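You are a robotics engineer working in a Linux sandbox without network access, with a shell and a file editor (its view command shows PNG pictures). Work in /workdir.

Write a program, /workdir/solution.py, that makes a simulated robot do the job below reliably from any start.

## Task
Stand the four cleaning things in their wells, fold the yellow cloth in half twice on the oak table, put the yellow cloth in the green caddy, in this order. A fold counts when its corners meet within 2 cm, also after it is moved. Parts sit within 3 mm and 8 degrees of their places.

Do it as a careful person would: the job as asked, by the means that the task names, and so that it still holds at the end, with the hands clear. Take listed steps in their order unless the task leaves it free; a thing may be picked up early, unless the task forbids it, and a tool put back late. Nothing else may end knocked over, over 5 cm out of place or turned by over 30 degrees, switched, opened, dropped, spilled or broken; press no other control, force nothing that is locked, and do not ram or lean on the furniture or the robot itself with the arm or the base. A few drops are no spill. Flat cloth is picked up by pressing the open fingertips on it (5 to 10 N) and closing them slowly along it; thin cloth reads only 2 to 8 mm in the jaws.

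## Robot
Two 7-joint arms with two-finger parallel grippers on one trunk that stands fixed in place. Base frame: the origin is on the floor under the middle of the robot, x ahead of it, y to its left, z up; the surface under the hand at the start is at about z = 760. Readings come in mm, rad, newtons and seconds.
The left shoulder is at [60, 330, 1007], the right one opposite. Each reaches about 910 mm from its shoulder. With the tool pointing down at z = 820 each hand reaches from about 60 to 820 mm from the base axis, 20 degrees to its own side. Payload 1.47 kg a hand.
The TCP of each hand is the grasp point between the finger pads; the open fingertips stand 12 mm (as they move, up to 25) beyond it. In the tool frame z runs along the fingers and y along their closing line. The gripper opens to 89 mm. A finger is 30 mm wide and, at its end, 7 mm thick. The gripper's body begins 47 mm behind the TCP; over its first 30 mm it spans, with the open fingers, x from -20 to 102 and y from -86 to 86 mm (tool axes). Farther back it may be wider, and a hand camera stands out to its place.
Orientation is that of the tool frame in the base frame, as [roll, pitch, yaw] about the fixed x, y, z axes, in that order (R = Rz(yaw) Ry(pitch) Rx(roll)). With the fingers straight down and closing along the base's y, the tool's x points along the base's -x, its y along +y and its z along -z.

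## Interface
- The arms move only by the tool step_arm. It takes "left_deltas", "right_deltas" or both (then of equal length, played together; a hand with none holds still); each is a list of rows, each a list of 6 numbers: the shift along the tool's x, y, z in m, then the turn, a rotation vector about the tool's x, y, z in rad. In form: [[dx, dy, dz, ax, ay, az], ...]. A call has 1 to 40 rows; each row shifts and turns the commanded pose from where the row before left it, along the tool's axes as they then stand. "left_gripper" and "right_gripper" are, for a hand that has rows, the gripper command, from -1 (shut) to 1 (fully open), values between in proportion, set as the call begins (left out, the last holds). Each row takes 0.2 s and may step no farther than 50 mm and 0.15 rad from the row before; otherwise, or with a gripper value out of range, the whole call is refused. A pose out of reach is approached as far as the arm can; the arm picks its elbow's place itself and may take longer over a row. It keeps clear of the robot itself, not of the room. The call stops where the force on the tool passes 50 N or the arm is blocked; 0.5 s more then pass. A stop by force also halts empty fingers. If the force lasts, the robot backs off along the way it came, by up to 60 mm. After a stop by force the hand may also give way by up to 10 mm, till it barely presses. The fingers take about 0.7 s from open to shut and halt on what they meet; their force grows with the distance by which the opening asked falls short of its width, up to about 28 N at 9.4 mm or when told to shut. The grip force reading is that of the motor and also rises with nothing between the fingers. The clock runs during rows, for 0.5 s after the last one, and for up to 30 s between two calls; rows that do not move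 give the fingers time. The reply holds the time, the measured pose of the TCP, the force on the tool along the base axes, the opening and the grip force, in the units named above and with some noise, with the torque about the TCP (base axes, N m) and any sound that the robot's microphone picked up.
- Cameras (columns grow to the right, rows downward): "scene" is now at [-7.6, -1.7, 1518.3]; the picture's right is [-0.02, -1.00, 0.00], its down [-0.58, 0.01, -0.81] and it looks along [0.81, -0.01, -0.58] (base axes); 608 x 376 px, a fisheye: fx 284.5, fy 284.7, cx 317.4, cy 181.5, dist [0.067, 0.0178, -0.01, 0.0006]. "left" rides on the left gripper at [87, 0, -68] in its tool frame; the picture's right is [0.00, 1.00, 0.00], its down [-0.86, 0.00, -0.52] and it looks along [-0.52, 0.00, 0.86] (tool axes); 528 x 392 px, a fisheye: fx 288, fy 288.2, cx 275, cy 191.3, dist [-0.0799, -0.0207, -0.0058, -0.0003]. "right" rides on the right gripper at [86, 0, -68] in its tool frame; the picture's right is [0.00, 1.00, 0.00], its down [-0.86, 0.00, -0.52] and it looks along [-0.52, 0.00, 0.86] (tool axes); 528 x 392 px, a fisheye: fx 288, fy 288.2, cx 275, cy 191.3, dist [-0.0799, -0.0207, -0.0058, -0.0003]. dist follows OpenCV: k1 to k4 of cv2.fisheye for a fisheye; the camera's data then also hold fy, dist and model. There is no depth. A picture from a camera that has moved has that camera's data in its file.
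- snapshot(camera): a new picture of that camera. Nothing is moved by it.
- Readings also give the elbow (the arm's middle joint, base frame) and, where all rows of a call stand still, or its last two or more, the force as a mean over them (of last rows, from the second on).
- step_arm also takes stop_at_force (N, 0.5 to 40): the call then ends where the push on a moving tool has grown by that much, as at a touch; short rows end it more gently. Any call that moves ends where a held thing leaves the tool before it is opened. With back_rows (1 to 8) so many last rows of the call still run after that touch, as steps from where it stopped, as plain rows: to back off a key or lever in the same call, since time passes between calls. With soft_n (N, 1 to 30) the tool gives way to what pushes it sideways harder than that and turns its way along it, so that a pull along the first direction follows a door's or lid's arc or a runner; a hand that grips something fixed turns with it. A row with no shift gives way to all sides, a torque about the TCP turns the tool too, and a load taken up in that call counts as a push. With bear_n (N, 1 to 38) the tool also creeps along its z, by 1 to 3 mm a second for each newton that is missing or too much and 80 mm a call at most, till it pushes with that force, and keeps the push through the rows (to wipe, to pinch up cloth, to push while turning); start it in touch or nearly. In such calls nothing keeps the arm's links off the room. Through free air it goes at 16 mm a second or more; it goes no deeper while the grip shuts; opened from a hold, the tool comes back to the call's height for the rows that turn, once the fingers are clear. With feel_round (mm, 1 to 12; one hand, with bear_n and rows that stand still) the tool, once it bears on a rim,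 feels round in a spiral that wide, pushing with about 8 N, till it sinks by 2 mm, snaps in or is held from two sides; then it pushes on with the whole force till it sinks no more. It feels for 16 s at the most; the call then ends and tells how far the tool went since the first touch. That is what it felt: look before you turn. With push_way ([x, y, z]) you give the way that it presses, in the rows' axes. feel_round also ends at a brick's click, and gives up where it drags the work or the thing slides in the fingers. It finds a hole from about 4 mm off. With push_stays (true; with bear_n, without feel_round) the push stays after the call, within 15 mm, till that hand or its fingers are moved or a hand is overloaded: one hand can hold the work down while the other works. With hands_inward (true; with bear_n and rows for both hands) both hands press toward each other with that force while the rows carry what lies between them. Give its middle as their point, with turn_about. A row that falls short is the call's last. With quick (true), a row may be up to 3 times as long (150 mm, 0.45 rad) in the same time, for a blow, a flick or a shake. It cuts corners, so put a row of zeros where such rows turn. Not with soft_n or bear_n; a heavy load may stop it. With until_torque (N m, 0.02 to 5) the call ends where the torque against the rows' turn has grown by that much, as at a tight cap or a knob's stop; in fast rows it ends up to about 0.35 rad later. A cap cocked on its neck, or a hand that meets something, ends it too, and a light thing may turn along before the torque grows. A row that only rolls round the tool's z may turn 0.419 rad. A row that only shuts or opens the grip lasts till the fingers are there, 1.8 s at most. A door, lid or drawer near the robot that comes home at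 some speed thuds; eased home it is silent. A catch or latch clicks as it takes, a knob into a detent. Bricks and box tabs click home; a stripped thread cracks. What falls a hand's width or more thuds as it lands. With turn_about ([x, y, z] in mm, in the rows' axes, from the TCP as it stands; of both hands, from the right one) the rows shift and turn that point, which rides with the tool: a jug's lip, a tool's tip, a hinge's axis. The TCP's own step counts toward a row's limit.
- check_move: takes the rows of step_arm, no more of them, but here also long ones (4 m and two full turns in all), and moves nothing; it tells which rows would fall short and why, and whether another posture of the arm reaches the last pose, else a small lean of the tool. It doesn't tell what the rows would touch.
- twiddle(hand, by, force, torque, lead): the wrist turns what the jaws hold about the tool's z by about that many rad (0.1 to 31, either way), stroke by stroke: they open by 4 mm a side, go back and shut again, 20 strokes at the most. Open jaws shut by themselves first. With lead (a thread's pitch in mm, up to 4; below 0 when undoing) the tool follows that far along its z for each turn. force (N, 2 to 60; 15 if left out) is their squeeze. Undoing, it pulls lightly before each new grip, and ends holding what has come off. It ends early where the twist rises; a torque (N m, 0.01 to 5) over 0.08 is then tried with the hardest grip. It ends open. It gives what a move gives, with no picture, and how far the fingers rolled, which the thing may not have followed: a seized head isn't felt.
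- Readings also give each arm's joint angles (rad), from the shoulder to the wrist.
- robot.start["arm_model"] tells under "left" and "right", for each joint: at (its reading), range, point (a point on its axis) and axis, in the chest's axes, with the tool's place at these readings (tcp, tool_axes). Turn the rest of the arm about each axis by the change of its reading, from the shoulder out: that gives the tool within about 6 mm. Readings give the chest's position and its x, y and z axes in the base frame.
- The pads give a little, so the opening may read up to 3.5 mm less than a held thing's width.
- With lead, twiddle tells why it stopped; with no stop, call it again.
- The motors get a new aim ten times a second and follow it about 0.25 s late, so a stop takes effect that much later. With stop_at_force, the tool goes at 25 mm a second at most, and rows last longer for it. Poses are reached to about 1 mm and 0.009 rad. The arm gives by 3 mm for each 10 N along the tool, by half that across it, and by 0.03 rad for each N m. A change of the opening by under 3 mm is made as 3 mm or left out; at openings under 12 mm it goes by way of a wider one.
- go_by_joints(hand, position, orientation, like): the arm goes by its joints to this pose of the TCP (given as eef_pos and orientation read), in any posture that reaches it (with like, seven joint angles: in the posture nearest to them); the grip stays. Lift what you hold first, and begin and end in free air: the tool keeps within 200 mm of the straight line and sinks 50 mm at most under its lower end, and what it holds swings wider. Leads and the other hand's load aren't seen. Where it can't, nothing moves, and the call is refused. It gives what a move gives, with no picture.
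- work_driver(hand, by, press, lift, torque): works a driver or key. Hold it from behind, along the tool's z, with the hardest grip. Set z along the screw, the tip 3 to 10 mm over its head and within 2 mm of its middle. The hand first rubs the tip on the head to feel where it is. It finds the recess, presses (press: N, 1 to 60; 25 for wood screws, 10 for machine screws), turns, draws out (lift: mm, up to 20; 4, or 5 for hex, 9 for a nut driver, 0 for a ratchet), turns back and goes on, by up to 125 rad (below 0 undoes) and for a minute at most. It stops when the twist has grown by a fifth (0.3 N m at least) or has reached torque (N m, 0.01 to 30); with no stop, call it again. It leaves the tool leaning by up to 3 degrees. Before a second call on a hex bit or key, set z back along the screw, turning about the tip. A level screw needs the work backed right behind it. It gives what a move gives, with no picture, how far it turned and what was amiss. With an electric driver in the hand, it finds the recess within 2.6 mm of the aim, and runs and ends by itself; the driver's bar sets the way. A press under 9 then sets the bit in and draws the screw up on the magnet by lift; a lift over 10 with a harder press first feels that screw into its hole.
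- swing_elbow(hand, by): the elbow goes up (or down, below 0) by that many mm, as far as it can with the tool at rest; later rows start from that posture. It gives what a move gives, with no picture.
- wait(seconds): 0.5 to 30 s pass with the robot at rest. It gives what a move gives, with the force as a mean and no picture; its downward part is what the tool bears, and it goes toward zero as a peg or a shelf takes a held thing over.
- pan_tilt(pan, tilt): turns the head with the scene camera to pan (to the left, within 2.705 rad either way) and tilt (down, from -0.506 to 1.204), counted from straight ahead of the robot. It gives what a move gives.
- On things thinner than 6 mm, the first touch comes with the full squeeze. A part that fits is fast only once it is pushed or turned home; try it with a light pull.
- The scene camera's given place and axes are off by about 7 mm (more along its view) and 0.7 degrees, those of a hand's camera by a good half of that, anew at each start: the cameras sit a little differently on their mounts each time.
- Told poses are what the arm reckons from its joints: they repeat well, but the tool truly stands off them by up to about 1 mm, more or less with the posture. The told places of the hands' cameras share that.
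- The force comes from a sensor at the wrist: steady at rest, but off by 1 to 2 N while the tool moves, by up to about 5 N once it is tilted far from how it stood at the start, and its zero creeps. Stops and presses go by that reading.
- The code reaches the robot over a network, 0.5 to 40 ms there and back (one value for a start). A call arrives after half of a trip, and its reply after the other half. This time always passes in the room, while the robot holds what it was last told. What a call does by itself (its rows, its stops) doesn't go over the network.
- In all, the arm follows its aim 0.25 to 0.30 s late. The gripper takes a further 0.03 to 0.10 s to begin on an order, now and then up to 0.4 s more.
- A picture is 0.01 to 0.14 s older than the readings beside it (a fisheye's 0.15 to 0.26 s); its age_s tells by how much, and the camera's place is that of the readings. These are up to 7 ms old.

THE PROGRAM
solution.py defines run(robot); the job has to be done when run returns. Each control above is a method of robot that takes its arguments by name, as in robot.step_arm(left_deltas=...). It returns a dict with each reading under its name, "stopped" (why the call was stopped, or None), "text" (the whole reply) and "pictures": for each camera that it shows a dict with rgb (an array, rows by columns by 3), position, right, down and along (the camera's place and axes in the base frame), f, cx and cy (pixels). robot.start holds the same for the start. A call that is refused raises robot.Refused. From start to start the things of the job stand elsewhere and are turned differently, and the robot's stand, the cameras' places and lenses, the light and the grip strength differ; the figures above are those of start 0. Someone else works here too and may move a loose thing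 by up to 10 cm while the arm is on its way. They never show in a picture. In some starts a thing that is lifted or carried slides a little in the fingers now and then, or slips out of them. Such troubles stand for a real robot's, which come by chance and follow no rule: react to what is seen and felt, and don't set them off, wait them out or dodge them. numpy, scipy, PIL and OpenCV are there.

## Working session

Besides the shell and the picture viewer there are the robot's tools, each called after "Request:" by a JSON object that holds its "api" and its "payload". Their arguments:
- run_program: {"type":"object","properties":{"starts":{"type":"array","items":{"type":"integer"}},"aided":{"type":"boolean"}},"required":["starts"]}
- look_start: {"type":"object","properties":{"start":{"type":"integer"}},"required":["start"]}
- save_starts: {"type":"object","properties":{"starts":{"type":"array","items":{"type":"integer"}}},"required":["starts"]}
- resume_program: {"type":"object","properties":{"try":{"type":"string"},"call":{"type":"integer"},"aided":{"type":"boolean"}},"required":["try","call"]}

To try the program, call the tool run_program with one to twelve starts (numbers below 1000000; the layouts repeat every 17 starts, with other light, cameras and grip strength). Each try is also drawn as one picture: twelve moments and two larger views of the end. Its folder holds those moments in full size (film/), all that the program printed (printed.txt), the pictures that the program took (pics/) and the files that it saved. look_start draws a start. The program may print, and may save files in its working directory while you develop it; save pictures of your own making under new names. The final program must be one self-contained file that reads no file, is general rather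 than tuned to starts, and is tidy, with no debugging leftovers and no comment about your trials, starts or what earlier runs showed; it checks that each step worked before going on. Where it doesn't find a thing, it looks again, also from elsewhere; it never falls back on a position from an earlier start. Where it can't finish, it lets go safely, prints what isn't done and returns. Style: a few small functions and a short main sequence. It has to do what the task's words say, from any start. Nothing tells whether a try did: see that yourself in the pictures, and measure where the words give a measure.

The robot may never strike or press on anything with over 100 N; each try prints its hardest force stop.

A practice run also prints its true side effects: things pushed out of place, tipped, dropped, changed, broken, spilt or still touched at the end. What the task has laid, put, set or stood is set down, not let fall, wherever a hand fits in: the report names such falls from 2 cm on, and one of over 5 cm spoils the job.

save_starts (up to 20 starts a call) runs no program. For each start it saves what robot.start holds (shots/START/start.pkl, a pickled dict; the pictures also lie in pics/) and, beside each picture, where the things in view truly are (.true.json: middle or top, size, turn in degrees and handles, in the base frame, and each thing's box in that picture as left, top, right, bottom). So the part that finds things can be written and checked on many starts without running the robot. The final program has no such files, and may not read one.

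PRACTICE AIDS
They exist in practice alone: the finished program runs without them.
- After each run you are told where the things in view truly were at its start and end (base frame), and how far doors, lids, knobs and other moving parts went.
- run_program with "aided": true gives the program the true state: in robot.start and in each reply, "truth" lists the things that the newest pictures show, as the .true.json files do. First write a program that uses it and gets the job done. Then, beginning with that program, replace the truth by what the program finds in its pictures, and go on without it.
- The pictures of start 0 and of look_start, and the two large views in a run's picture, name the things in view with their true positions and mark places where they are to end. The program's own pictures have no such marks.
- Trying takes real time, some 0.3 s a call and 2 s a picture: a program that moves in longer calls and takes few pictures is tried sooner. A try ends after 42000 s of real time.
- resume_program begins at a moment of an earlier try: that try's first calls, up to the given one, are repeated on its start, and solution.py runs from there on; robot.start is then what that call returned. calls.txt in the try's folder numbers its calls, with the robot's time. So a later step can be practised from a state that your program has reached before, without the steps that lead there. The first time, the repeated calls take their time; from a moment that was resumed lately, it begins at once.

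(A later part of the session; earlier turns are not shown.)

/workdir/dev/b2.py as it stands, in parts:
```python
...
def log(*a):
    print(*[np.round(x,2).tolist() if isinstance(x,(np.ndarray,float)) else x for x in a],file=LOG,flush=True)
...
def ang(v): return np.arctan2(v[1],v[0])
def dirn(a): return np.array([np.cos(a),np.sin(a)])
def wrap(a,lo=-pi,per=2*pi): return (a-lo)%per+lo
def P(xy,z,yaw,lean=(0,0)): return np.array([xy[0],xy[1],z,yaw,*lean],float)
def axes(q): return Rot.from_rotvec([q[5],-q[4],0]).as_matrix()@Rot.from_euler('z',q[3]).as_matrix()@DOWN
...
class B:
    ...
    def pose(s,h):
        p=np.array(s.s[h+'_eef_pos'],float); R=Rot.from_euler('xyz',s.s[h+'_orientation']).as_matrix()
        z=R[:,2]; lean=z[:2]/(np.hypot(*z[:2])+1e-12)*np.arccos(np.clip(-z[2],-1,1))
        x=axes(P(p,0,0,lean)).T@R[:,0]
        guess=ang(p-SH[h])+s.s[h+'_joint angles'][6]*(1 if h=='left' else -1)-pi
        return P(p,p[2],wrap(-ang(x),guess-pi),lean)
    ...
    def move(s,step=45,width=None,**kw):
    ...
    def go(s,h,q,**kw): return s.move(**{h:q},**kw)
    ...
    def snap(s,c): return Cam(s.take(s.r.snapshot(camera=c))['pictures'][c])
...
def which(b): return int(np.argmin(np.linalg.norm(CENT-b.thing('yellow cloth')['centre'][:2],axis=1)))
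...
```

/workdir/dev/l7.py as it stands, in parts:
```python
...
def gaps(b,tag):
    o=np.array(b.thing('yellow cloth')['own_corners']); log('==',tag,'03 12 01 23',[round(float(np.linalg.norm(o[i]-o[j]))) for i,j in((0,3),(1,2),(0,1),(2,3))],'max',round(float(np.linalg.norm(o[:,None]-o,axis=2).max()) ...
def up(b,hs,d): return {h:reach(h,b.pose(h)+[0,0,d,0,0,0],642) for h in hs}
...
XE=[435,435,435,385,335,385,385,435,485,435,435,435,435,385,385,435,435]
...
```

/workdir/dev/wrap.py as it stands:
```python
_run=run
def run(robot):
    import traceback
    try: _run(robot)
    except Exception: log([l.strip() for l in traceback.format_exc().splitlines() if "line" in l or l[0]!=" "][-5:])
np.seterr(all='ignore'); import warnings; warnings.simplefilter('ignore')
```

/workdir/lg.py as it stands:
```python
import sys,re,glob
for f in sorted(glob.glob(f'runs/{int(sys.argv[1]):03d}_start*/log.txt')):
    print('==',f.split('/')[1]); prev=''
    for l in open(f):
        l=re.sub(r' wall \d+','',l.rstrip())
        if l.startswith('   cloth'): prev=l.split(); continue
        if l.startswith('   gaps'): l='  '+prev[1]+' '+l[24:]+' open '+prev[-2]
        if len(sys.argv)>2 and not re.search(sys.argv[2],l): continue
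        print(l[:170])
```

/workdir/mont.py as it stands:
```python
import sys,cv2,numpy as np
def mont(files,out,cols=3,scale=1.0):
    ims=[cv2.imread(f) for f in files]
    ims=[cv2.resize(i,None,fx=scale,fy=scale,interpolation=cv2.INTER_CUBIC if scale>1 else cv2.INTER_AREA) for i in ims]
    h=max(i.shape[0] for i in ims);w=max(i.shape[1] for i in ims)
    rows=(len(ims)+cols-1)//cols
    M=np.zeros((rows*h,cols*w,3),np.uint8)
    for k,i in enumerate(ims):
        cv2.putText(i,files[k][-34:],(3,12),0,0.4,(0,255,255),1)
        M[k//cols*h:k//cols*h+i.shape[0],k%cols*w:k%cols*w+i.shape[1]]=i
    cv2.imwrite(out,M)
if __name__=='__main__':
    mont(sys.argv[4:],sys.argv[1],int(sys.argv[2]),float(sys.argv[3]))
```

```bash
cd /workdir; python lg.py 20 '==|Fail|Error|SHORT|STOP|face|Trace' | sed -e 's/03 12 01 23//' -e 's/\[\[.*\]\] t/t/' | cut -c1-200
```

```text
== 020_start0
== FLAT  [291, 229, 291, 293] max 400 open 0.9 top 779.0 t 63.5
== legs 72 {'left': 3.6, 'right': 3.6} [-115.63, 119.27, -114.79, 77.09] moved [27.98, -27.89, 28.98, -7.98]
== hang1  [6, 14, 286, 294] max 298 open 0.06 top 934.0 t 78.5
== laid1  [5, 11, 291, 298] max 301 open 0.44 top 782.0 t 84.9
== FOLD1  [5, 11, 291, 298] max 301 open 0.47 top 777.0 t 92.1
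== legs2 72 3 {'left': 6.5, 'right': 12.4} [-120.15, 116.96, 127.05, -118.13] moved [31.01, -22.9, -22.9, 29.99]
== hang2  [10, 29, 35, 33] max 43 open 0.08 top 949.0 t 111.7
== laid2 0.7  [12, 13, 24, 23] max 35 open 0.23 top 790.0 t 115.9
== laid2 0.0  [9, 12, 14, 16] max 25 open 0.21 top 800.0 t 121.4
== FOLD2  [9, 11, 14, 15] max 24 open 0.25 top 783.0 t 130.3
== EDGE  [9, 12, 13, 15] max 23 open 0.25 top 783.0 t 143.3
 face [[411, -121, 765], [402, -131, 768], [398, -142, 767], [404, -128, 766]] 0.25 l[402, -130, 767] F1.4 w4.3 g27.9 t 155.1
== gripped  [10, 12, 14, 15] max 25 open 0.25 top 783.0 t 155.1
SHORT left [-9.76, 6.48, -16.1, 0.0, 0.12, -0.05]
['File "solution.py", line 309, in run', 'File "solution.py", line 305, in run', 'File "solution.py", line 295, in transfer', 'File "solution.py", line 149, in mv', '<run
== 020_start1
== FLAT  [284, 234, 288, 291] max 398 open 0.9 top 782.0 t 64.5
== legs 72 {'left': 3.6, 'right': 3.2} [-116.39, 117.64, -115.32, 83.71] moved [28.99, -21.02, 27.0, -8.0]
== hang1  [6, 12, 286, 291] max 294 open 0.08 top 935.0 t 88.0
== laid1  [5, 9, 290, 296] max 296 open 0.44 top 783.0 t 94.2
== FOLD1  [4, 9, 289, 295] max 295 open 0.48 top 776.0 t 101.5
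== legs2 58 3 {'left': 4.0, 'right': 10.4} [-127.08, 117.11, 126.34, -127.99] moved [21.11, -23.79, -20.76, 20.08]
== hang2  [39, 73, 38, 32] max 73 open 0.1 top 945.0 t 117.7
== laid2 0.0  [64, 72, 24, 17] max 72 open 0.23 top 797.0 t 121.9
== laid2 0.7  [79, 74, 25, 16] max 84 open 0.26 top 790.0 t 127.4
== FOLD2  [79, 75, 25, 16] max 84 open 0.28 top 789.0 t 136.8
== EDGE  [78, 81, 22, 23] max 84 open 0.28 top 790.0 t 151.0
 face [[421, -221, 753], [399, -219, 768], [413, -303, 766], [401, -293, 770]] 0.28 l[403, -255, 768] F0.7 w2.3 g27.5 t 161.0
== gripped  [77, 85, 27, 16] max 85 open 0.28 top 791.0 t 161.0
SHORT left [-36.16, 17.4, -40.9, -0.0, 0.39, -0.19]
['File "solution.py", line 309, in run', 'File "solution.py", line 305, in run', 'File "solution.py", line 295, in transfer', 'File "solution.py", line 149, in mv', '<run
== 020_start10
== FLAT  [272, 232, 290, 275] max 379 open 0.92 top 777.0 t 56.6
== legs 72 {'left': 3.6, 'right': 4.1} [-118.42, 107.36, -115.69, 79.27] moved [25.98, -18.92, 28.97, -7.99]
== hang1  [19, 13, 286, 287] max 295 open 0.06 top 934.0 t 80.5
== laid1  [8, 7, 291, 291] max 296 open 0.44 top 782.0 t 86.7
== FOLD1  [8, 7, 291, 291] max 296 open 0.47 top 776.0 t 95.1
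== legs2 72 11 {'left': 5.3, 'right': 4.3} [-127.36, 101.62, 105.64, -126.33] moved [31.06, -30.96, -31.97, 27.07]
== hang2  [11, 27, 48, 26] max 48 open 0.08 top 947.0 t 114.1
SHORT left [49.25, -0.48, 31.69, 0.0, -0.25, -0.01]
SHORT right [34.58, 0.22, 23.0, -0.0, -0.17, -0.0]
['File "solution.py", line 309, in run', 'File "solution.py", line 305, in run', 'File "solution.py", line 281, in fold2', 'File "solution.py", line 149, in mv', '<run_pa
== 020_start13
== FLAT  [297, 246, 291, 278] max 407 open 0.96 top 777.0 t 65.9
== legs 72 {'left': 4.0, 'right': 3.6} [-116.99, 118.98, -115.74, 113.21] moved [27.99, -32.96, 29.99, 12.9]
== hang1  [7, 10, 288, 289] max 295 open 0.06 top 934.0 t 92.5
== laid1  [4, 10, 292, 293] max 297 open 0.45 top 783.0 t 98.8
== FOLD1  [4, 10, 291, 292] max 296 open 0.48 top 776.0 t 106.2
== legs2 72 11 {'left': 4.3, 'right': 4.0} [-128.75, 100.02, 105.17, -127.7] moved [28.33, -33.91, -33.96, 25.35]
== hang2  [6, 26, 48, 33] max 50 open 0.08 top 947.0 t 123.1
== laid2 0.0  [51, 17, 47, 19] max 57 open 0.19 top 800.0 t 126.8
== laid2 0.7  [63, 21, 36, 14] max 63 open 0.22 top 795.0 t 133.4
== FOLD2  [64, 21, 37, 14] max 64 open 0.24 top 795.0 t 142.6
== EDGE  [64, 21, 36, 17] max 64 open 0.25 top 787.0 t 156.2
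SHORT left [25.67, 20.67, 141.54, -0.0, -0.32, 0.16]
['File "solution.py", line 309, in run', 'File "solution.py", line 305, in run', 'File "solution.py", line 293, in transfer', 'File "solution.py", line 149, in mv', '<run
== 020_start2
== FLAT  [284, 232, 288, 291] max 397 open 0.9 top 781.0 t 60.7
== legs 72 {'left': 3.5, 'right': 3.9} [-116.88, 119.11, -114.29, 83.69] moved [28.0, -19.99, 30.99, -3.0]
== hang1  [7, 13, 281, 290] max 291 open 0.07 top 936.0 t 81.5
== laid1  [4, 9, 290, 294] max 296 open 0.45 top 783.0 t 87.6
== FOLD1  [4, 9, 290, 294] max 296 open 0.48 top 776.0 t 95.0
== legs2 66 7 {'left': 4.3, 'right': 10.9} [-124.13, 116.97, 123.05, -122.13] moved [29.02, -19.91, -19.95, 28.99]
== hang2  [68, 22, 38, 67] max 88 open 0.09 top 944.0 t 115.1
== laid2 0.7  [81, 17, 20, 83] max 91 open 0.24 top 789.0 t 119.1
== laid2 0.0  [84, 21, 23, 82] max 97 open 0.23 top 797.0 t 125.2
== FOLD2  [84, 21, 27, 85] max 99 open 0.26 top 792.0 t 134.9
== EDGE  [85, 22, 26, 90] max 103 open 0.27 top 791.0 t 149.0
 face [[427, -220, 763], [400, -212, 768], [396, -234, 767], [457, -300, 761]] 0.27 l[401, -233, 767] F5.3 w3.9 g27.8 t 158.8
== gripped  [85, 22, 29, 90] max 105 open 0.27 top 791.0 t 158.8
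SHORT left [-29.86, 15.36, -35.1, -0.0, 0.33, -0.16]
['File "solution.py", line 309, in run', 'File "solution.py", line 305, in run', 'File "solution.py", line 295, in transfer', 'File "solution.py", line 149, in mv', '<run
== 020_start5
== FLAT  [287, 233, 291, 285] max 400 open 0.95 top 779.0 t 60.4
== legs 72 {'left': 3.7, 'right': 4.0} [-116.34, 117.16, -113.8, 91.56] moved [28.02, -25.23, 31.1, 3.24]
== hang1  [9, 13, 286, 291] max 297 open 0.07 top 935.0 t 79.7
== laid1  [5, 9, 291, 293] max 298 open 0.43 top 782.0 t 85.8
== FOLD1  [5, 9, 291, 293] max 298 open 0.46 top 778.0 t 95.3
== legs2 58 3 {'left': 4.0, 'right': 11.2} [-133.65, 117.23, 126.33, -130.63] moved [17.34, -22.81, -20.79, 15.34]
== hang2  [57, 75, 41, 31] max 86 open 0.1 top 943.0 t 112.5
== laid2 0.7  [68, 73, 6, 23] max 73 open 0.24 top 792.0 t 117.9
== laid2 0.0  [80, 84, 12, 24] max 85 open 0.24 top 796.0 t 123.4
== FOLD2  [79, 85, 12, 26] max 85 open 0.27 top 790.0 t 132.5
== EDGE  [81, 93, 12, 28] max 93 open 0.28 top 792.0 t 146.8
 face [[357, -167, 764], [347, -161, 767], [362, -256, 757], [387, -241, 762]] 0.28 l[352, -199, 768] F-2.3 w3.1 g27.0 t 157.1
== gripped  [80, 97, 12, 30] max 97 open 0.28 top 792.0 t 157.1
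SHORT left [-17.36, 8.69, -20.4, -0.0, 0.19, -0.09]
['File "solution.py", line 309, in run', 'File "solution.py", line 305, in run', 'File "solution.py", line 295, in transfer', 'File "solution.py", line 149, in mv', '<run
== 020_start7
SHORT left [-8.7, -14.27, 3.68, -0.01, -0.0, -0.03]
SHORT right [0.1, 18.25, 0.08, 0.02, -0.01, 0.02]
['File "solution.py", line 309, in run', 'File "solution.py", line 303, in run', 'File "solution.py", line 248, in spread', 'File "solution.py", line 149, in mv', '<run_p
== 020_start8
SHORT left [2.98, -3.6, 17.6, 0.0, 0.0, -0.0]
['File "solution.py", line 243, in spread', 'File "solution.py", line 225, in hem', 'File "solution.py", line 175, in pinch', 'File "solution.py", line 149, in mv', '<run
```

```bash
cd /workdir
python lg.py 20 'hang2|laid2|FOLD|legs2' | cut -c1-230 | grep -v laid2.0.7; for k in 0 1 13 2 5; do ls runs/020_start$k/pics/*.png | tail -12 | sed 's/.*pics.//' | tr '\n' ' '; echo; done; tail -3 runs/020_start0/calls.txt | cut -c1-400
```

```text
== 020_start0
== FOLD1 03 12 01 23 [5, 11, 291, 298] max 301 open 0.47 top 777.0 [[439, -210, 765], [730, -206, 765], [740, -201, 763], [442, -208, 761]] t 92.1
== legs2 72 3 {'left': 6.5, 'right': 12.4} [-120.15, 116.96, 127.05, -118.13] moved [31.01, -22.9, -22.9, 29.99]
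== hang2 03 12 01 23 [10, 29, 35, 33] max 43 open 0.08 top 949.0 [[577, -208, 801], [611, -202, 808], [609, -184, 785], [583, -201, 797]] t 111.7
== laid2 0.0 03 12 01 23 [9, 12, 14, 16] max 25 open 0.21 top 800.0 [[566, -213, 762], [579, -209, 767], [588, -202, 764], [575, -211, 763]] t 121.4
== FOLD2 03 12 01 23 [9, 11, 14, 15] max 24 open 0.25 top 783.0 [[566, -213, 763], [579, -208, 767], [588, -203, 764], [575, -211, 763]] t 130.3
== 020_start1
== FOLD1 03 12 01 23 [4, 9, 289, 295] max 295 open 0.48 top 776.0 [[440, -272, 762], [729, -265, 766], [735, -258, 765], [440, -268, 761]] t 101.5
== legs2 58 3 {'left': 4.0, 'right': 10.4} [-127.08, 117.11, 126.34, -127.99] moved [21.11, -23.79, -20.76, 20.08]
== hang2 03 12 01 23 [39, 73, 38, 32] max 73 open 0.1 top 945.0 [[567, -255, 788], [601, -259, 805], [585, -194, 777], [569, -221, 769]] t 117.7
== laid2 0.0 03 12 01 23 [64, 72, 24, 17] max 72 open 0.23 top 797.0 [[559, -257, 761], [582, -262, 761], [585, -190, 765], [595, -204, 764]] t 121.9
== FOLD2 03 12 01 23 [79, 75, 25, 16] max 84 open 0.28 top 789.0 [[557, -261, 761], [582, -261, 761], [596, -187, 766], [606, -199, 766]] t 136.8
== 020_start10
== FOLD1 03 12 01 23 [8, 7, 291, 291] max 296 open 0.47 top 776.0 [[439, -209, 767], [730, -208, 765], [735, -203, 763], [444, -206, 761]] t 95.1
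== legs2 72 11 {'left': 5.3, 'right': 4.3} [-127.36, 101.62, 105.64, -126.33] moved [31.06, -30.96, -31.97, 27.07]
== hang2 03 12 01 23 [11, 27, 48, 26] max 48 open 0.08 top 947.0 [[586, -195, 788], [617, -207, 822], [616, -188, 803], [596, -191, 787]] t 114.1
== 020_start13
== FOLD1 03 12 01 23 [4, 10, 291, 292] max 296 open 0.48 top 776.0 [[386, -299, 762], [677, -295, 765], [682, -287, 762], [390, -298, 761]] t 106.2
== legs2 72 11 {'left': 4.3, 'right': 4.0} [-128.75, 100.02, 105.17, -127.7] moved [28.33, -33.91, -33.96, 25.35]
== hang2 03 12 01 23 [6, 26, 48, 33] max 50 open 0.08 top 947.0 [[534, -280, 788], [564, -292, 823], [561, -273, 806], [536, -275, 785]] t 123.1
== laid2 0.0 03 12 01 23 [51, 17, 47, 19] max 57 open 0.19 top 800.0 [[472, -291, 761], [516, -297, 775], [526, -284, 777], [520, -275, 761]] t 126.8
== FOLD2 03 12 01 23 [64, 21, 37, 14] max 64 open 0.24 top 795.0 [[481, -291, 761], [517, -297, 766], [531, -281, 764], [542, -276, 771]] t 142.6
== 020_start2
== FOLD1 03 12 01 23 [4, 9, 290, 294] max 296 open 0.48 top 776.0 [[443, -308, 764], [733, -304, 764], [739, -298, 761], [445, -307, 761]] t 95.0
== legs2 66 7 {'left': 4.3, 'right': 10.9} [-124.13, 116.97, 123.05, -122.13] moved [29.02, -19.91, -19.95, 28.99]
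== hang2 03 12 01 23 [68, 22, 38, 67] max 88 open 0.09 top 944.0 [[577, -294, 789], [612, -299, 804], [605, -284, 790], [575, -232, 761]] t 115.1
== laid2 0.0 03 12 01 23 [84, 21, 23, 82] max 97 open 0.23 top 797.0 [[560, -290, 761], [578, -304, 761], [591, -287, 762], [572, -207, 761]] t 125.2
== FOLD2 03 12 01 23 [84, 21, 27, 85] max 99 open 0.26 top 792.0 [[562, -290, 761], [584, -305, 761], [597, -288, 763], [572, -207, 761]] t 134.9
== 020_start5
== FOLD1 03 12 01 23 [5, 9, 291, 293] max 298 open 0.46 top 778.0 [[394, -207, 762], [685, -203, 765], [692, -199, 761], [399, -206, 761]] t 95.3
== legs2 58 3 {'left': 4.0, 'right': 11.2} [-133.65, 117.23, 126.33, -130.63] moved [17.34, -22.81, -20.79, 15.34]
== hang2 03 12 01 23 [57, 75, 41, 31] max 86 open 0.1 top 943.0 [[529, -188, 786], [563, -199, 807], [557, -137, 765], [526, -137, 761]] t 112.5
== laid2 0.0 03 12 01 23 [80, 84, 12, 24] max 85 open 0.24 top 796.0 [[524, -189, 763], [534, -194, 766], [554, -113, 761], [530, -109, 763]] t 123.4
== FOLD2 03 12 01 23 [79, 85, 12, 26] max 85 open 0.27 top 790.0 [[524, -190, 763], [534, -196, 766], [558, -115, 761], [532, -111, 764]] t 132.5
== 020_start7
== 020_start8
023_right.png 050_right.png 058_left.png 059_right.png 074_right.png 085_right.png 086_left.png 099_right.png 106_right.png 110_left.png 112_left.png 114_left.png 
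022_right.png 048_right.png 056_left.png 057_right.png 074_right.png 084_right.png 085_left.png 098_right.png 105_right.png 109_left.png 111_left.png 113_left.png 
000_scene.png 004_right.png 011_right.png 021_right.png 050_right.png 061_left.png 062_right.png 079_right.png 088_right.png 089_left.png 102_right.png 109_right.png 
022_right.png 047_right.png 057_left.png 058_right.png 073_right.png 084_right.png 085_left.png 098_right.png 105_right.png 109_left.png 111_left.png 113_left.png 
015_right.png 041_right.png 049_left.png 050_right.png 068_right.png 077_right.png 078_left.png 091_right.png 099_right.png 102_left.png 105_left.png 107_left.png 
90 155.1 s step_arm
91 155.1 s snapshot
92 158.7 s step_arm
```

```bash
cd /workdir; r=runs/020_start; python mont.py v/a.png 4 0.9 ${r}0/pics/085_right.png ${r}1/pics/084_right.png ${r}2/pics/084_right.png ${r}13/pics/088_right.png ${r}0/pics/099_right.png ${r}0/pics/106_right.png ${r}13/pics/102_right.png ${r}1/pics/098_right.png ${r}0/pics/110_left.png ${r}0/pics/112_left.png ${r}0/pics/114_left.png $(ls ${r}0/film/* | tail -1)
```

```text
(no output)
```

View /workdir/v/a.png

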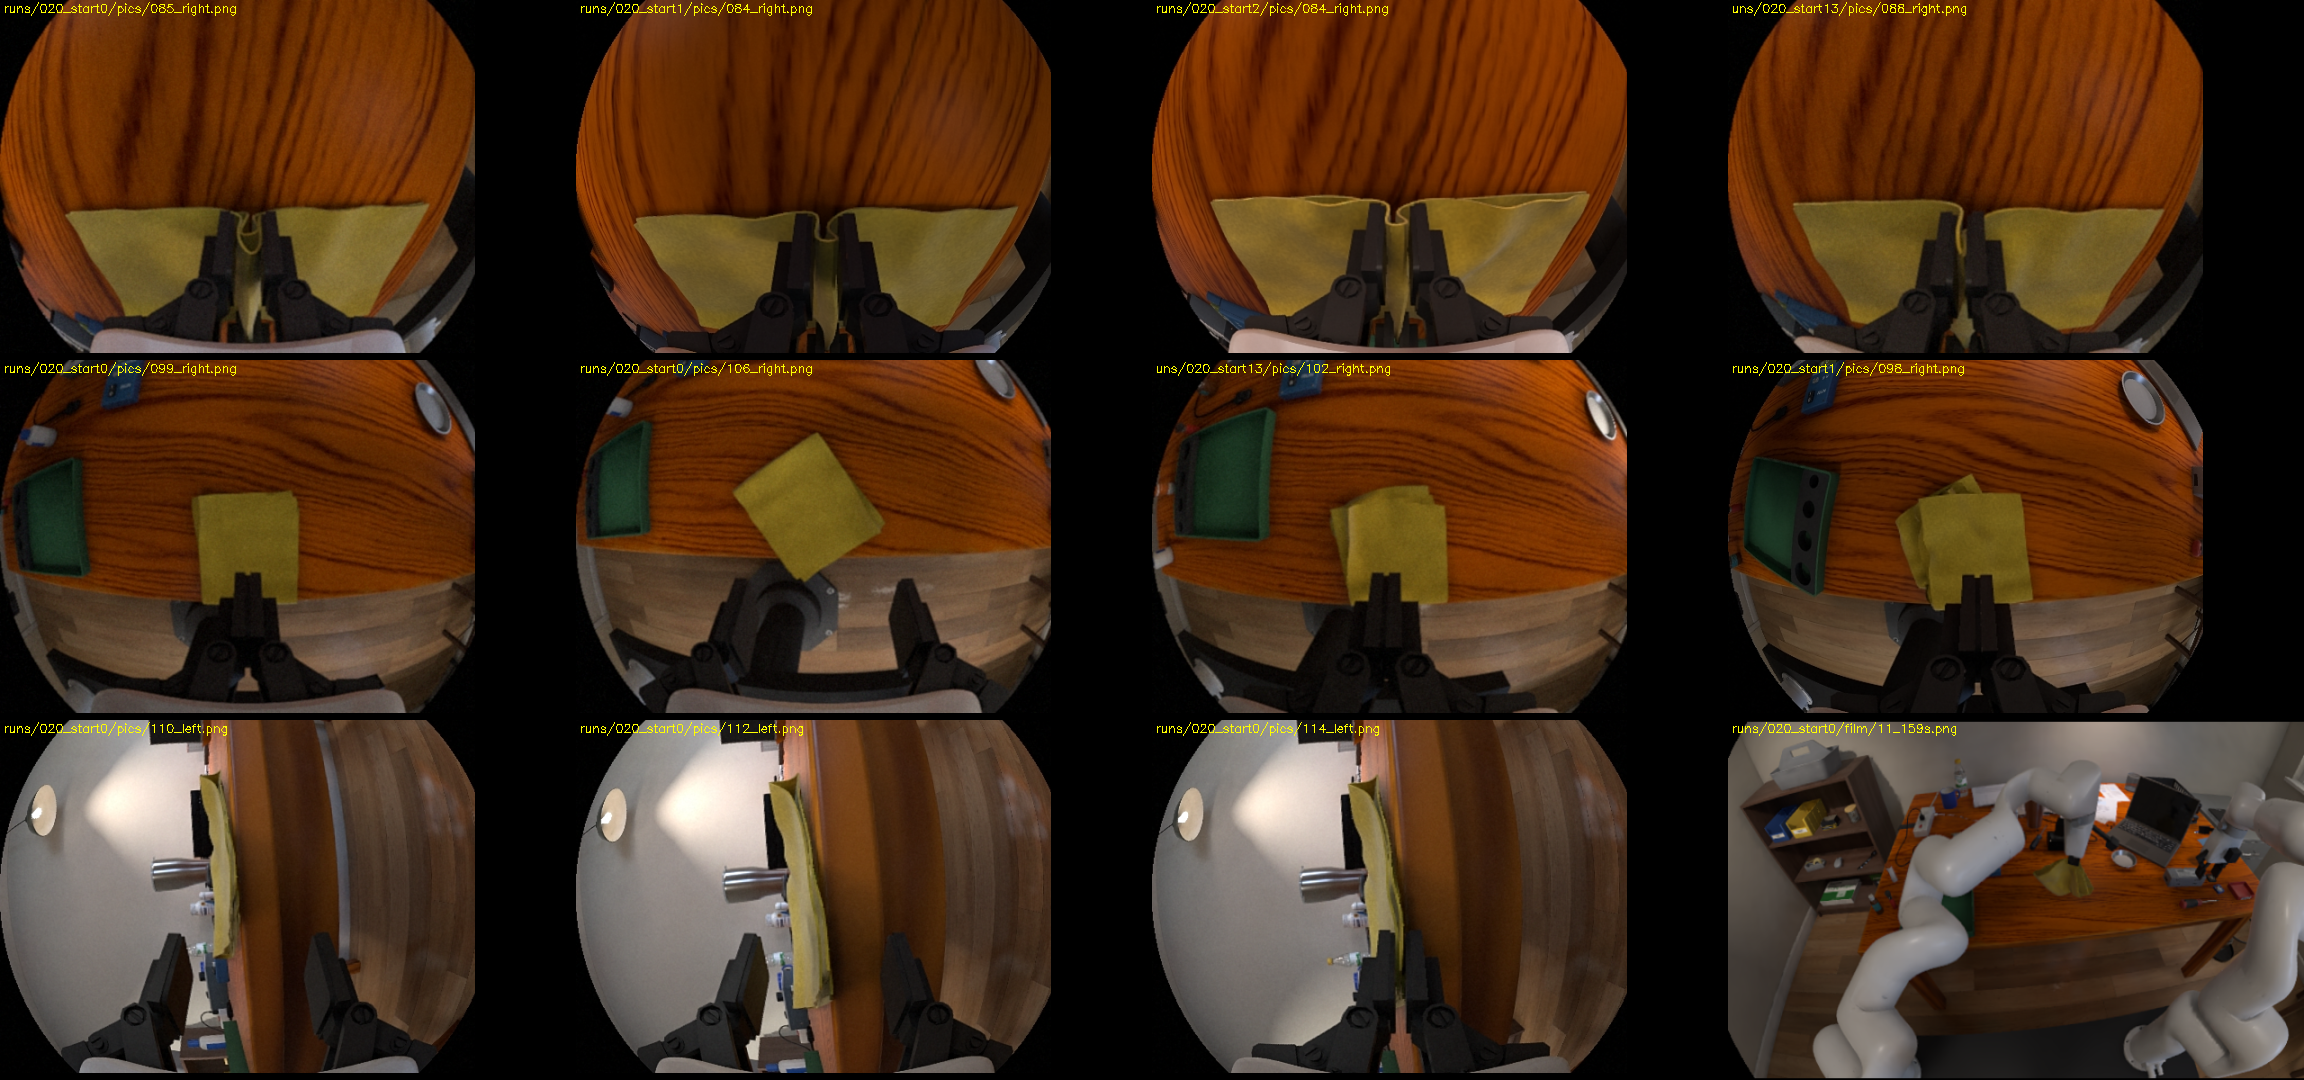

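```bash
cd /workdir
cat > dev/e18.py <<'E'
def Q(p,R,near):
    z=R[:,2]; lean=z[:2]/(np.hypot(*z[:2])+1e-12)*np.arccos(np.clip(-z[2],-1,1))
    x=axes(P(p,0,0,lean)).T@R[:,0]; t=np.array(p,float)-24.5*z
    return P(t,t[2],wrap(-ang(x),near-pi),lean)
def flip(p,pitch,az,yaw):
    R=Rot.from_rotvec([0,pitch,0]).as_matrix()@axes(P(p,0,yaw+az,pi/2*dirn(az)))
    return Q(p,R,yaw)
def run(robot):
    b=B(robot); k=which(b); xe=XE[k]
    b.move(left=P([400,400],1050,-pi),right=P([xe+60,-250],1000,-pi),width=56)
    for y,az,yaw in((-175,-.5,YR),(-290,-.5,YR),(-290,-.7,YR),(-175,-.5,-pi/2),(-290,-.5,-pi/2)):
        b.go('right',P([xe+60,-250],1000,yaw))
        F=lambda dx,z,pt: flip([xe+dx,y,TABLE+z],pt,az,yaw)
        for q in([F(-20,150,.8),F(-70,60,.17),F(-70,3,.17)],[F(-25,3,.17)],[F(0,60,.6),F(30,110,1.1),F(90,140,1.57),F(160,130,1.9),F(235,90,2.1)]):
            b.go('right',q); log(y,az,round(yaw,1),round(np.linalg.norm((b.pose('right')-q[-1])[:3])),b.s['right_joint angles'],b.s['right_elbow'],b.s['t'])
            if q[0][2]>900: b.snap('scene')
E
cat dev/b2.py dev/cam.py dev/l7.py dev/e18.py dev/wrap.py > solution.py; python -c "import solution"; rm -f log.txt
```

```text
(no output)
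```

Request:
{"api": "run_program", "payload": {"starts": [4,13,12], "aided": true}}

```text
start 4: the program ran to its end; ended at 57 s after 26 calls; force stops 0; side effects: none; picture: runs/021_start4/film.png
truly, at the start (base frame, mm): green caddy middle [454.0, 161.0, 773.0], turned -90.0 degrees; screen spray middle [701.0, 235.0, 818.0], turned 43.0 degrees; alcohol bottle middle [397.0, 371.0, 805.0], turned -63.0 degrees; swab tube middle [456.0, 377.0, 804.0], turned -136.0 degrees; lens brush middle [696.0, 388.0, 805.0], turned -99.0 degrees; yellow cloth middle [473.0, -270.0, 777.0], its own corners [[504.0, -208.0, 761.0], [432.0, -256.0, 761.0], [405.0, -385.0, 761.0], [579.0, -250.0, 761.0]], 27% lying open; green caddy top [454.0, 132.0, 764.0], turned -90.0 degrees; mains connector middle [665.0, 123.0, 767.0], turned 0.0 degrees; fan tester switch middle [655.0, 8.0, 788.0], turned to -9.0 degrees (shut -9.0, open 9.0); fan tester middle [690.0, 0.0, 776.0], turned -90.0 degrees; load switch middle [779.0, 131.0, 818.0], turned to -9.0 degrees (shut -9.0, open 9.0)
truly, at the end (base frame, mm): green caddy middle [454.0, 161.0, 773.0], turned -90.0 degrees; screen spray middle [701.0, 235.0, 818.0], turned 43.0 degrees; alcohol bottle middle [397.0, 371.0, 805.0], turned -63.0 degrees; swab tube middle [456.0, 377.0, 804.0], turned -136.0 degrees; lens brush middle [696.0, 388.0, 805.0], turned -99.0 degrees; yellow cloth middle [473.0, -270.0, 777.0], its own corners [[504.0, -208.0, 761.0], [432.0, -256.0, 761.0], [405.0, -385.0, 761.0], [579.0, -250.0, 761.0]], 27% lying open; green caddy top [454.0, 132.0, 764.0], turned -90.0 degrees; base cover middle [791.0, -319.0, 800.0], turned -94.0 degrees; power brick middle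 [791.0, -325.0, 780.0], turned -94.0 degrees; cross screwdriver middle [853.0, -211.0, 773.0], turned -29.0 degrees; parts dish middle [665.0, -540.0, 770.0], turned -90.0 degrees; fan tester switch middle [655.0, 8.0, 788.0], turned to -9.0 degrees (shut -9.0, open 9.0); fan tester middle [690.0, 0.0, 776.0], turned -90.0 degrees; blower rotor middle [877.0, -348.0, 772.0], turned to 0.0 degrees (shut 0.0, open 360.0); large blower middle [879.0, -343.0, 773.0], turned -93.0 degrees; fan tester battery middle [732.0, 0.0, 771.0], turned -90.0 degrees
truly, parts that move: fan tester switch turns from -9 (shut) to 9 (open) degrees: -9 at the start, -9 to -9 on the way, -9 at the end; load switch turns from -9 (shut) to 9 (open) degrees: -9 at the start, -9 to -9 on the way, -9 at the end; current dial turns from 0 (shut) to 240 (open) degrees: -0 at the start, -0 to -0 on the way, -0 at the end; quiet fan rotor turns from 0 (shut) to 360 (open) degrees: 0 at the start, 0 to 0 on the way, 0 at the end; blower rotor turns from 0 (shut) to 360 (open) degrees: 0 at the start, 0 to 0 on the way, 0 at the end

start 13: the program ran to its end; ended at 47 s after 26 calls; force stops 0; side effects: none; picture: runs/021_start13/film.png
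truly, at the start (base frame, mm): green caddy middle [546.0, 8.0, 773.0], turned -89.0 degrees; screen spray middle [439.0, 278.0, 818.0], turned 171.0 degrees; alcohol bottle middle [774.0, 129.0, 805.0], turned 175.0 degrees; swab tube middle [584.0, 246.0, 804.0], turned 39.0 degrees; lens brush middle [687.0, 153.0, 805.0], turned -61.0 degrees; yellow cloth middle [590.0, -317.0, 776.0], its own corners [[612.0, -248.0, 761.0], [553.0, -302.0, 761.0], [550.0, -438.0, 761.0], [698.0, -287.0, 761.0]], 27% lying open; green caddy top [546.0, -21.0, 764.0], turned -89.0 degrees; fan tester switch middle [705.0, -92.0, 788.0], turned to -9.0 degrees (shut -9.0, open 9.0); fan tester middle [740.0, -100.0, 776.0], turned -90.0 degrees; mains connector middle [715.0, 23.0, 767.0], turned 0.0 degrees; fan tester battery middle [782.0, -100.0, 771.0], turned -90.0 degrees
truly, at the end (base frame, mm): green caddy middle [546.0, 8.0, 773.0], turned -89.0 degrees; screen spray middle [439.0, 278.0, 818.0], turned 171.0 degrees; alcohol bottle middle [774.0, 129.0, 805.0], turned 175.0 degrees; swab tube middle [584.0, 246.0, 804.0], turned 39.0 degrees; lens brush middle [687.0, 153.0, 805.0], turned -61.0 degrees; yellow cloth middle [590.0, -317.0, 776.0], its own corners [[612.0, -248.0, 761.0], [553.0, -302.0, 761.0], [550.0, -438.0, 761.0], [698.0, -287.0, 761.0]], 27% lying open; green caddy top [546.0, -21.0, 764.0], turned -89.0 degrees; fan tester switch middle [705.0, -92.0, 788.0], turned to -9.0 degrees (shut -9.0, open 9.0); fan tester middle [740.0, -100.0, 776.0], turned -90.0 degrees; cross screwdriver middle [903.0, -311.0, 773.0], turned -29.0 degrees; base cover middle [841.0, -419.0, 800.0], turned -94.0 degrees; power brick middle [841.0, -425.0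, 780.0], turned -94.0 degrees; quiet fan middle [919.0, -224.0, 765.0], turned 93.0 degrees; mains connector middle [715.0, 23.0, 767.0], turned 0.0 degrees; blower rotor middle [927.0, -448.0, 772.0], turned to 0.0 degrees (shut 0.0, open 360.0); large blower middle [929.0, -443.0, 773.0], turned -93.0 degrees
truly, parts that move: fan tester switch turns from -9 (shut) to 9 (open) degrees: -9 at the start, -9 to -9 on the way, -9 at the end; current dial turns from 0 (shut) to 240 (open) degrees: -0 at the start, -0 to -0 on the way, -0 at the end; load switch turns from -9 (shut) to 9 (open) degrees: -9 at the start, -9 to -9 on the way, -9 at the end; quiet fan rotor turns from 0 (shut) to 360 (open) degrees: 0 at the start, 0 to 0 on the way, 0 at the end; blower rotor turns from 0 (shut) to 360 (open) degrees: 0 at the start, 0 to 0 on the way, 0 at the end

start 12: the program ran to its end; ended at 41 s after 26 calls; force stops 0; side effects: none; picture: runs/021_start12/film.png
truly, at the start (base frame, mm): green caddy middle [568.0, -21.0, 773.0], turned -81.0 degrees; screen spray middle [751.0, 321.0, 818.0], turned 107.0 degrees; alcohol bottle middle [546.0, 352.0, 805.0], turned 34.0 degrees; swab tube middle [536.0, 206.0, 804.0], turned 127.0 degrees; lens brush middle [669.0, 215.0, 805.0], turned -100.0 degrees; yellow cloth middle [608.0, -329.0, 776.0], its own corners [[602.0, -260.0, 770.0], [571.0, -327.0, 761.0], [608.0, -451.0, 764.0], [700.0, -263.0, 761.0]], 27% lying open; green caddy top [573.0, -50.0, 764.0], turned -81.0 degrees; fan tester switch middle [755.0, -42.0, 788.0], turned to -9.0 degrees (shut -9.0, open 9.0)
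truly, at the end (base frame, mm): green caddy middle [568.0, -21.0, 773.0], turned -81.0 degrees; screen spray middle [751.0, 321.0, 818.0], turned 107.0 degrees; alcohol bottle middle [546.0, 352.0, 805.0], turned 34.0 degrees; swab tube middle [536.0, 206.0, 804.0], turned 127.0 degrees; lens brush middle [669.0, 215.0, 805.0], turned -100.0 degrees; yellow cloth middle [608.0, -329.0, 776.0], its own corners [[602.0, -260.0, 770.0], [571.0, -327.0, 761.0], [608.0, -451.0, 764.0], [700.0, -263.0, 761.0]], 27% lying open; green caddy top [573.0, -50.0, 764.0], turned -81.0 degrees; base cover middle [891.0, -369.0, 800.0], turned -94.0 degrees; power brick middle [891.0, -375.0, 780.0], turned -94.0 degrees; fan tester middle [790.0, -50.0, 776.0], turned -90.0 degrees; cross screwdriver middle [953.0, -261.0, 773.0], turned -29.0 degrees; parts dish middle [765.0, -590.0, 770.0], turned -90.0 degrees; quiet fan middle [969.0, -174.0, 765.0], turned 93.0 degrees; large blower middle [979.0, -393.0, 773.0], turned -93.0 degrees; current dial middle [877.0, 23.0, 825.0], turned to -0.0 degrees (shut 0.0, open 240.0); mains connector middle [765.0, 73.0, 767.0], turned 0.0 degrees
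truly, parts that move: fan tester switch turns from -9 (shut) to 9 (open) degrees: -9 at the start, -9 to -9 on the way, -9 at the end; quiet fan rotor turns from 0 (shut) to 360 (open) degrees: 0 at the start, 0 to 0 on the way, 0 at the end; current dial turns from 0 (shut) to 240 (open) degrees: -0 at the start, -0 to -0 on the way, -0 at the end
```

```bash
cd /workdir; python lg.py 21 | cut -c1-150
```

```text
== 021_start12
-175 -0.5 -4.7 1 [-0.075, -1.855, 2.314, 2.592, 0.885, 0.82, 3.061] [-208.0, -270.9, 890.9] 12.1
-175 -0.5 -4.7 1 [-0.3, -1.866, 2.278, 2.555, 0.874, 0.641, 3.026] [-187.1, -212.0, 889.3] 13.0
SHORT right [-284.65, 0.05, -84.06, -0.52, 1.63, -0.13]
-175 -0.5 -4.7 297 [-0.377, -1.794, 2.192, 2.602, 0.948, 0.586, 2.805] [-184.2, -188.2, 911.8] 13.9
SHORT right [-90.3, 79.4, -196.0, -0.35, 1.05, -0.59]
SHORT right [58.39, 52.95, 97.96, 0.15, -0.37, 0.12]
-290 -0.5 -4.7 126 [-0.415, -1.831, 1.878, 2.808, 1.361, 0.824, 1.946] [-175.0, -172.0, 916.0] 16.4
SHORT right [0.99, 4.05, 5.96, 0.01, -0.02, 0.01]
-290 -0.5 -4.7 7 [-0.258, -1.803, 2.601, 2.78, 1.279, 0.442, 2.871] [-198.9, -233.8, 896.0] 17.7
SHORT right [-261.55, -0.05, -35.16, -0.4, 1.34, -0.05]
-290 -0.5 -4.7 264 [-0.639, -1.613, 2.042, 2.829, 1.602, 0.487, 1.751] [-146.0, -119.0, 971.0] 19.0
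SHORT right [-75.8, -28.2, -166.6, -0.26, 0.86, -0.58]
SHORT right [70.47, -3.98, 73.83, 0.33, -0.25, 0.34]
-290 -0.7 -4.7 102 [-0.628, -1.609, 2.005, 2.838, 1.529, 0.511, 1.78] [-147.9, -120.1, 974.1] 20.5
SHORT right [1.77, -1.38, 6.23, 0.03, -0.01, 0.03]
-290 -0.7 -4.7 7 [-0.321, -1.874, 2.436, 2.686, 1.096, 0.67, 2.892] [-183.1, -213.0, 881.1] 21.8
SHORT right [-270.76, 0.12, -61.48, -0.66, 1.35, -0.12]
-290 -0.7 -4.7 278 [-0.534, -1.752, 2.203, 2.737, 1.148, 0.586, 2.463] [-162.1, -148.9, 924.0] 22.8
SHORT right [-65.4, -19.1, -147.5, -2.73, 0.69, -0.64]
SHORT right [80.29, -85.75, 98.66, -1.84, -0.55, 0.06]
-175 -0.5 -1.6 153 [-0.637, -2.018, 1.735, 2.709, 1.421, 1.105, 0.543] [-119.0, -134.0, 873.1] 26.6
-175 -0.5 -1.6 1 [-0.365, -1.789, 2.265, 2.569, 0.731, 0.571, -0.019] [-185.9, -193.0, 910.9] 30.1
SHORT right [-284.75, -0.65, -85.46, -0.52, 1.63, -0.14]
-175 -0.5 -1.6 297 [-0.386, -1.784, 2.196, 2.601, 0.916, 0.578, -0.307] [-183.0, -184.9, 914.9] 31.3
SHORT right [-90.5, 78.8, -197.3, -0.35, 1.05, -0.6]
SHORT right [58.89, 52.65, 98.06, 0.15, -0.37, 0.12]
-290 -0.5 -1.6 126 [-0.419, -1.815, 1.883, 2.808, 1.353, 0.801, -1.187] [-176.1, -170.0, 921.0] 33.7
SHORT right [0.99, 5.05, 7.36, 0.01, -0.03, 0.01]
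-290 -0.5 -1.6 9 [-0.257, -1.801, 2.594, 2.782, 1.297, 0.447, -0.297] [-199.0, -234.0, 895.9] 35.1
SHORT right [-31.35, 0.25, 14.64, -0.02, 0.07, 0.0]
-290 -0.5 -1.6 35 [0.188, 1.225, 0.363, 0.424, -0.726, 2.072, -1.442] [344.0, -257.2, 1060.1] 41.4
== 021_start13
-175 -0.5 -4.7 2 [0.183, -1.881, 2.32, 2.599, 0.918, 1.073, 3.063] [-210.9, -341.1, 883.0] 11.9
SHORT right [-11.21, 0.35, -0.44, 0.0, 0.0, -0.0]
-175 -0.5 -4.7 11 [0.035, -1.895, 2.321, 2.587, 0.934, 0.935, 3.033] [-207.2, -301.2, 879.1] 12.7
SHORT right [-260.85, -0.65, -32.26, -0.4, 1.33, -0.05]
-175 -0.5 -4.7 263 [-0.368, -1.609, 1.857, 2.716, 1.025, 0.754, 2.271] [-194.0, -177.9, 981.0] 14.3
SHORT right [-74.5, 84.7, -162.7, -0.26, 0.84, -0.56]
SHORT right [71.49, 88.15, 90.06, 0.18, -0.44, 0.13]
-290 -0.5 -4.7 145 [-0.339, -1.562, 1.778, 2.803, 1.009, 0.756, 2.169] [-198.9, -183.9, 999.1] 15.9
SHORT right [5.79, 15.15, 15.16, 0.03, -0.07, 0.02]
-290 -0.5 -4.7 22 [0.051, -1.717, 2.564, 2.866, 1.236, 0.723, 2.894] [-225.1, -315.9, 921.1] 17.7
SHORT right [-280.95, 10.95, -74.26, -0.5, 1.58, -0.12]
-290 -0.5 -4.7 291 [-0.016, -1.686, 2.501, 2.915, 1.326, 0.677, 2.702] [-226.1, -294.1, 930.9] 18.5
SHORT right [-94.8, -16.8, -205.7, -0.36, 1.1, -0.64]
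SHORT right [53.47, 6.02, 46.43, 0.24, -0.06, 0.27]
-290 -0.7 -4.7 71 [-0.047, -1.672, 2.375, 2.948, 1.299, 0.712, 2.566] [-226.1, -279.9, 940.0] 20.1
-290 -0.7 -4.7 3 [-0.03, -1.82, 2.501, 2.73, 1.054, 0.906, 3.028] [-213.0, -291.0, 894.0] 21.4
SHORT right [-259.36, -0.08, -34.28, -0.57, 1.21, -0.07]
-290 -0.7 -4.7 262 [-0.349, -1.744, 2.04, 2.845, 1.169, 0.848, 2.21] [-190.9, -189.0, 933.1] 22.8
SHORT right [-71.0, -23.2, -159.3, -3.33, 0.74, -0.75]
SHORT right [77.59, -98.75, 82.86, -2.58, -0.51, -0.05]
-175 -0.5 -1.6 150 [-0.276, -2.016, 1.957, 2.824, 1.307, 1.15, 1.513] [-173.0, -214.0, 862.9] 25.3
-175 -0.5 -1.6 1 [-0.26, -1.602, 2.258, 2.635, 0.515, 0.646, 0.182] [-211.9, -216.0, 965.0] 30.0
SHORT right [-24.85, -0.95, 14.24, -0.02, 0.06, 0.01]
-175 -0.5 -1.6 29 [-2.55, -1.276, 2.321, 0.421, 0.363, 2.108, -1.517] [323.0, -200.0, 1057.9] 34.3
SHORT right [36.49, -0.75, 122.56, 0.14, -0.35, 0.09]
-290 -0.5 -1.6 128 [0.492, -0.735, 0.485, 3.136, -1.072, 0.894, 0.398] [-94.1, -385.1, 1254.9] 40.7
-290 -0.5 -1.6 1 [0.719, 0.599, 0.347, 2.812, -1.614, 1.625, 1.716] [202.9, -180.8, 1221.0] 42.3
-290 -0.5 -1.6 2 [0.298, 1.121, -0.117, 0.653, -0.3, 1.962, -1.522] [336.0, -252.0, 1087.2] 46.7
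== 021_start4
SHORT right [0.49, -2.05, 16.06, 0.0, 0.01, 0.0]
-175 -0.5 -4.7 16 [0.403, -1.887, 2.265, 2.613, 0.888, 1.3, 3.061] [-201.9, -397.9, 884.0] 11.8
SHORT right [-27.81, -0.55, 10.16, 0.0, 0.01, 0.0]
-175 -0.5 -4.7 30 [0.354, -1.913, 2.292, 2.604, 0.925, 1.251, 3.044] [-202.0, -385.0, 876.0] 12.5
SHORT right [-240.85, -0.95, -1.86, -0.32, 1.08, -0.02]
-175 -0.5 -4.7 241 [-0.38, -1.564, 1.573, 2.693, 0.92, 1.04, 2.005] [-191.9, -172.0, 1009.0] 14.6
SHORT right [49.89, 0.05, 148.26, 0.19, -0.49, 0.11]
-290 -0.5 -4.7 156 [0.681, -1.038, 0.461, 3.15, -0.639, 1.086, 3.065] [-131.9, -456.1, 1196.0] 20.4
SHORT right [4.99, 0.45, 148.36, 0.19, -0.49, 0.12]
-290 -0.5 -4.7 148 [0.681, -1.037, 0.457, 3.149, -0.639, 1.086, 3.061] [-131.8, -455.9, 1197.1] 21.2
SHORT right [-287.05, 0.45, 46.44, -0.37, 1.23, -0.05]
-290 -0.5 -4.7 291 [0.681, -1.038, 0.457, 3.149, -0.639, 1.086, 3.061] [-131.8, -455.9, 1197.1] 22.0
SHORT right [49.37, -1.18, 147.43, 0.27, -0.42, 0.15]
-290 -0.7 -4.7 155 [0.293, -0.864, 0.883, 3.009, -0.449, 1.049, 3.06] [-143.9, -348.9, 1222.9] 26.6
SHORT right [4.37, -0.28, 147.33, 0.27, -0.42, 0.15]
-290 -0.7 -4.7 147 [0.295, -0.864, 0.88, 3.007, -0.447, 1.049, 3.058] [-144.1, -350.1, 1222.7] 27.4
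SHORT right [-283.56, -0.28, 47.32, -0.52, 1.11, -0.05]
-290 -0.7 -4.7 287 [0.295, -0.864, 0.88, 3.007, -0.447, 1.051, 3.058] [-144.1, -350.1, 1222.7] 28.1
SHORT right [-0.11, 0.85, 15.56, -0.0, -0.0, -0.0]
-175 -0.5 -1.6 16 [1.134, 0.597, 0.464, 2.564, -1.115, 1.663, 1.571] [124.9, -136.0, 1223.1] 37.6
SHORT right [-16.01, 0.45, 5.56, 0.0, -0.0, -0.0]
-175 -0.5 -1.6 17 [1.094, 0.62, 0.401, 2.553, -1.21, 1.635, 1.56] [138.0, -134.8, 1217.9] 38.5
-175 -0.5 -1.6 2 [0.459, 1.037, -0.056, 0.78, -0.234, 1.976, -1.316] [311.2, -209.1, 1110.9] 43.4
SHORT right [-0.11, -1.25, 14.96, 0.0, 0.0, -0.0]
-290 -0.5 -1.6 15 [1.962, 0.497, -0.251, 2.909, -0.946, 1.18, 1.618] [1.9, -153.9, 1240.0] 50.2
SHORT right [-14.21, -0.15, 4.86, 0.01, -0.0, 0.01]
-290 -0.5 -1.6 15 [1.902, 0.565, -0.349, 2.887, -1.112, 1.121, 1.655] [12.0, -136.0, 1228.0] 52.0
-290 -0.5 -1.6 2 [2.901, -1.026, -2.182, 1.147, -0.942, 2.032, -1.087] [329.0, -352.0, 1133.1] 56.8
```

```bash
cd /workdir; cat runs/020_start7/log.txt runs/020_start8/log.txt | cut -c1-200; r=runs/020_start; python mont.py v/a.png 4 0.8 $(ls ${r}7/pics/*right.png | tail -3) $(ls ${r}7/film/* | tail -1) $(ls ${r}8/pics/*right.png | tail -2) $(ls ${r}8/film/* | tail -1) $(ls ${r}7/film/* | tail -3|head -1)
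```

```text
xe 435 yl -111.39
heap [[617, -236, 761], [557, -301, 761], [596, -440, 761], [692, -270, 761]] 0.25 l[400, 330, 1050] F-0.1 w0.0 g19.0 r[578, -306, 1000] F0.9 w0.0 g20.0 t 8.9 wall 17
lobe [558.65, -249.23] [-83.65, 117.84]
 dragged [[544, -140, 761], [477, -197, 761], [528, -338, 761], [627, -162, 761]] 0.28 r[476, -130, 788] F3.7 w0.0 g19.6 t 14.7 wall 45
  lean left 0.1
  hem left [598.21, -151.3] 157.37
  level [[-0.18], [-0.06]] [8.2]
 shut [[543, -138, 761], [476, -197, 761], [528, -338, 761], [613, -157, 760]] 0.26 l[597, -160, 787] F8.0 w4.4 g2.8 t 31.8 wall 101
  hem right [524.23, -308.83] 106.97
  level [[0.11], [0.11], [0.08]] [8.2]
 shut [[543, -139, 761], [476, -197, 761], [520, -327, 762], [599, -158, 766]] 0.25 r[527, -308, 787] F9.0 w4.4 g3.8 t 48.3 wall 206
SHORT left [-8.7, -14.27, 3.68, -0.01, -0.0, -0.03] 
SHORT right [0.1, 18.25, 0.08, 0.02, -0.01, 0.02] 
['File "solution.py", line 309, in run', 'File "solution.py", line 303, in run', 'File "solution.py", line 248, in spread', 'File "solution.py", line 149, in mv', '<run_path>.Fail: short']
xe 485 yl -62.39
heap [[696, -92, 765], [648, -161, 761], [686, -289, 767], [781, -112, 761]] 0.25 l[400, 330, 1048] F0.1 w0.0 g23.1 r[664, -161, 999] F0.5 w0.0 g21.8 t 8.7 wall 16
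lobe [642.13, -113.5] [-117.13, 31.12]
 dragged [[585, -61, 765], [547, -134, 761], [650, -244, 761], [656, -26, 761]] 0.28 r[525, -83, 791] F3.3 w0.0 g22.7 t 14.3 wall 44
  hem left [627.82, -33.3] -170.54
SHORT left [2.98, -3.6, 17.6, 0.0, 0.0, -0.0] 
['File "solution.py", line 243, in spread', 'File "solution.py", line 225, in hem', 'File "solution.py", line 175, in pinch', 'File "solution.py", line 149, in mv', '<run_path>.Fail: short']
```

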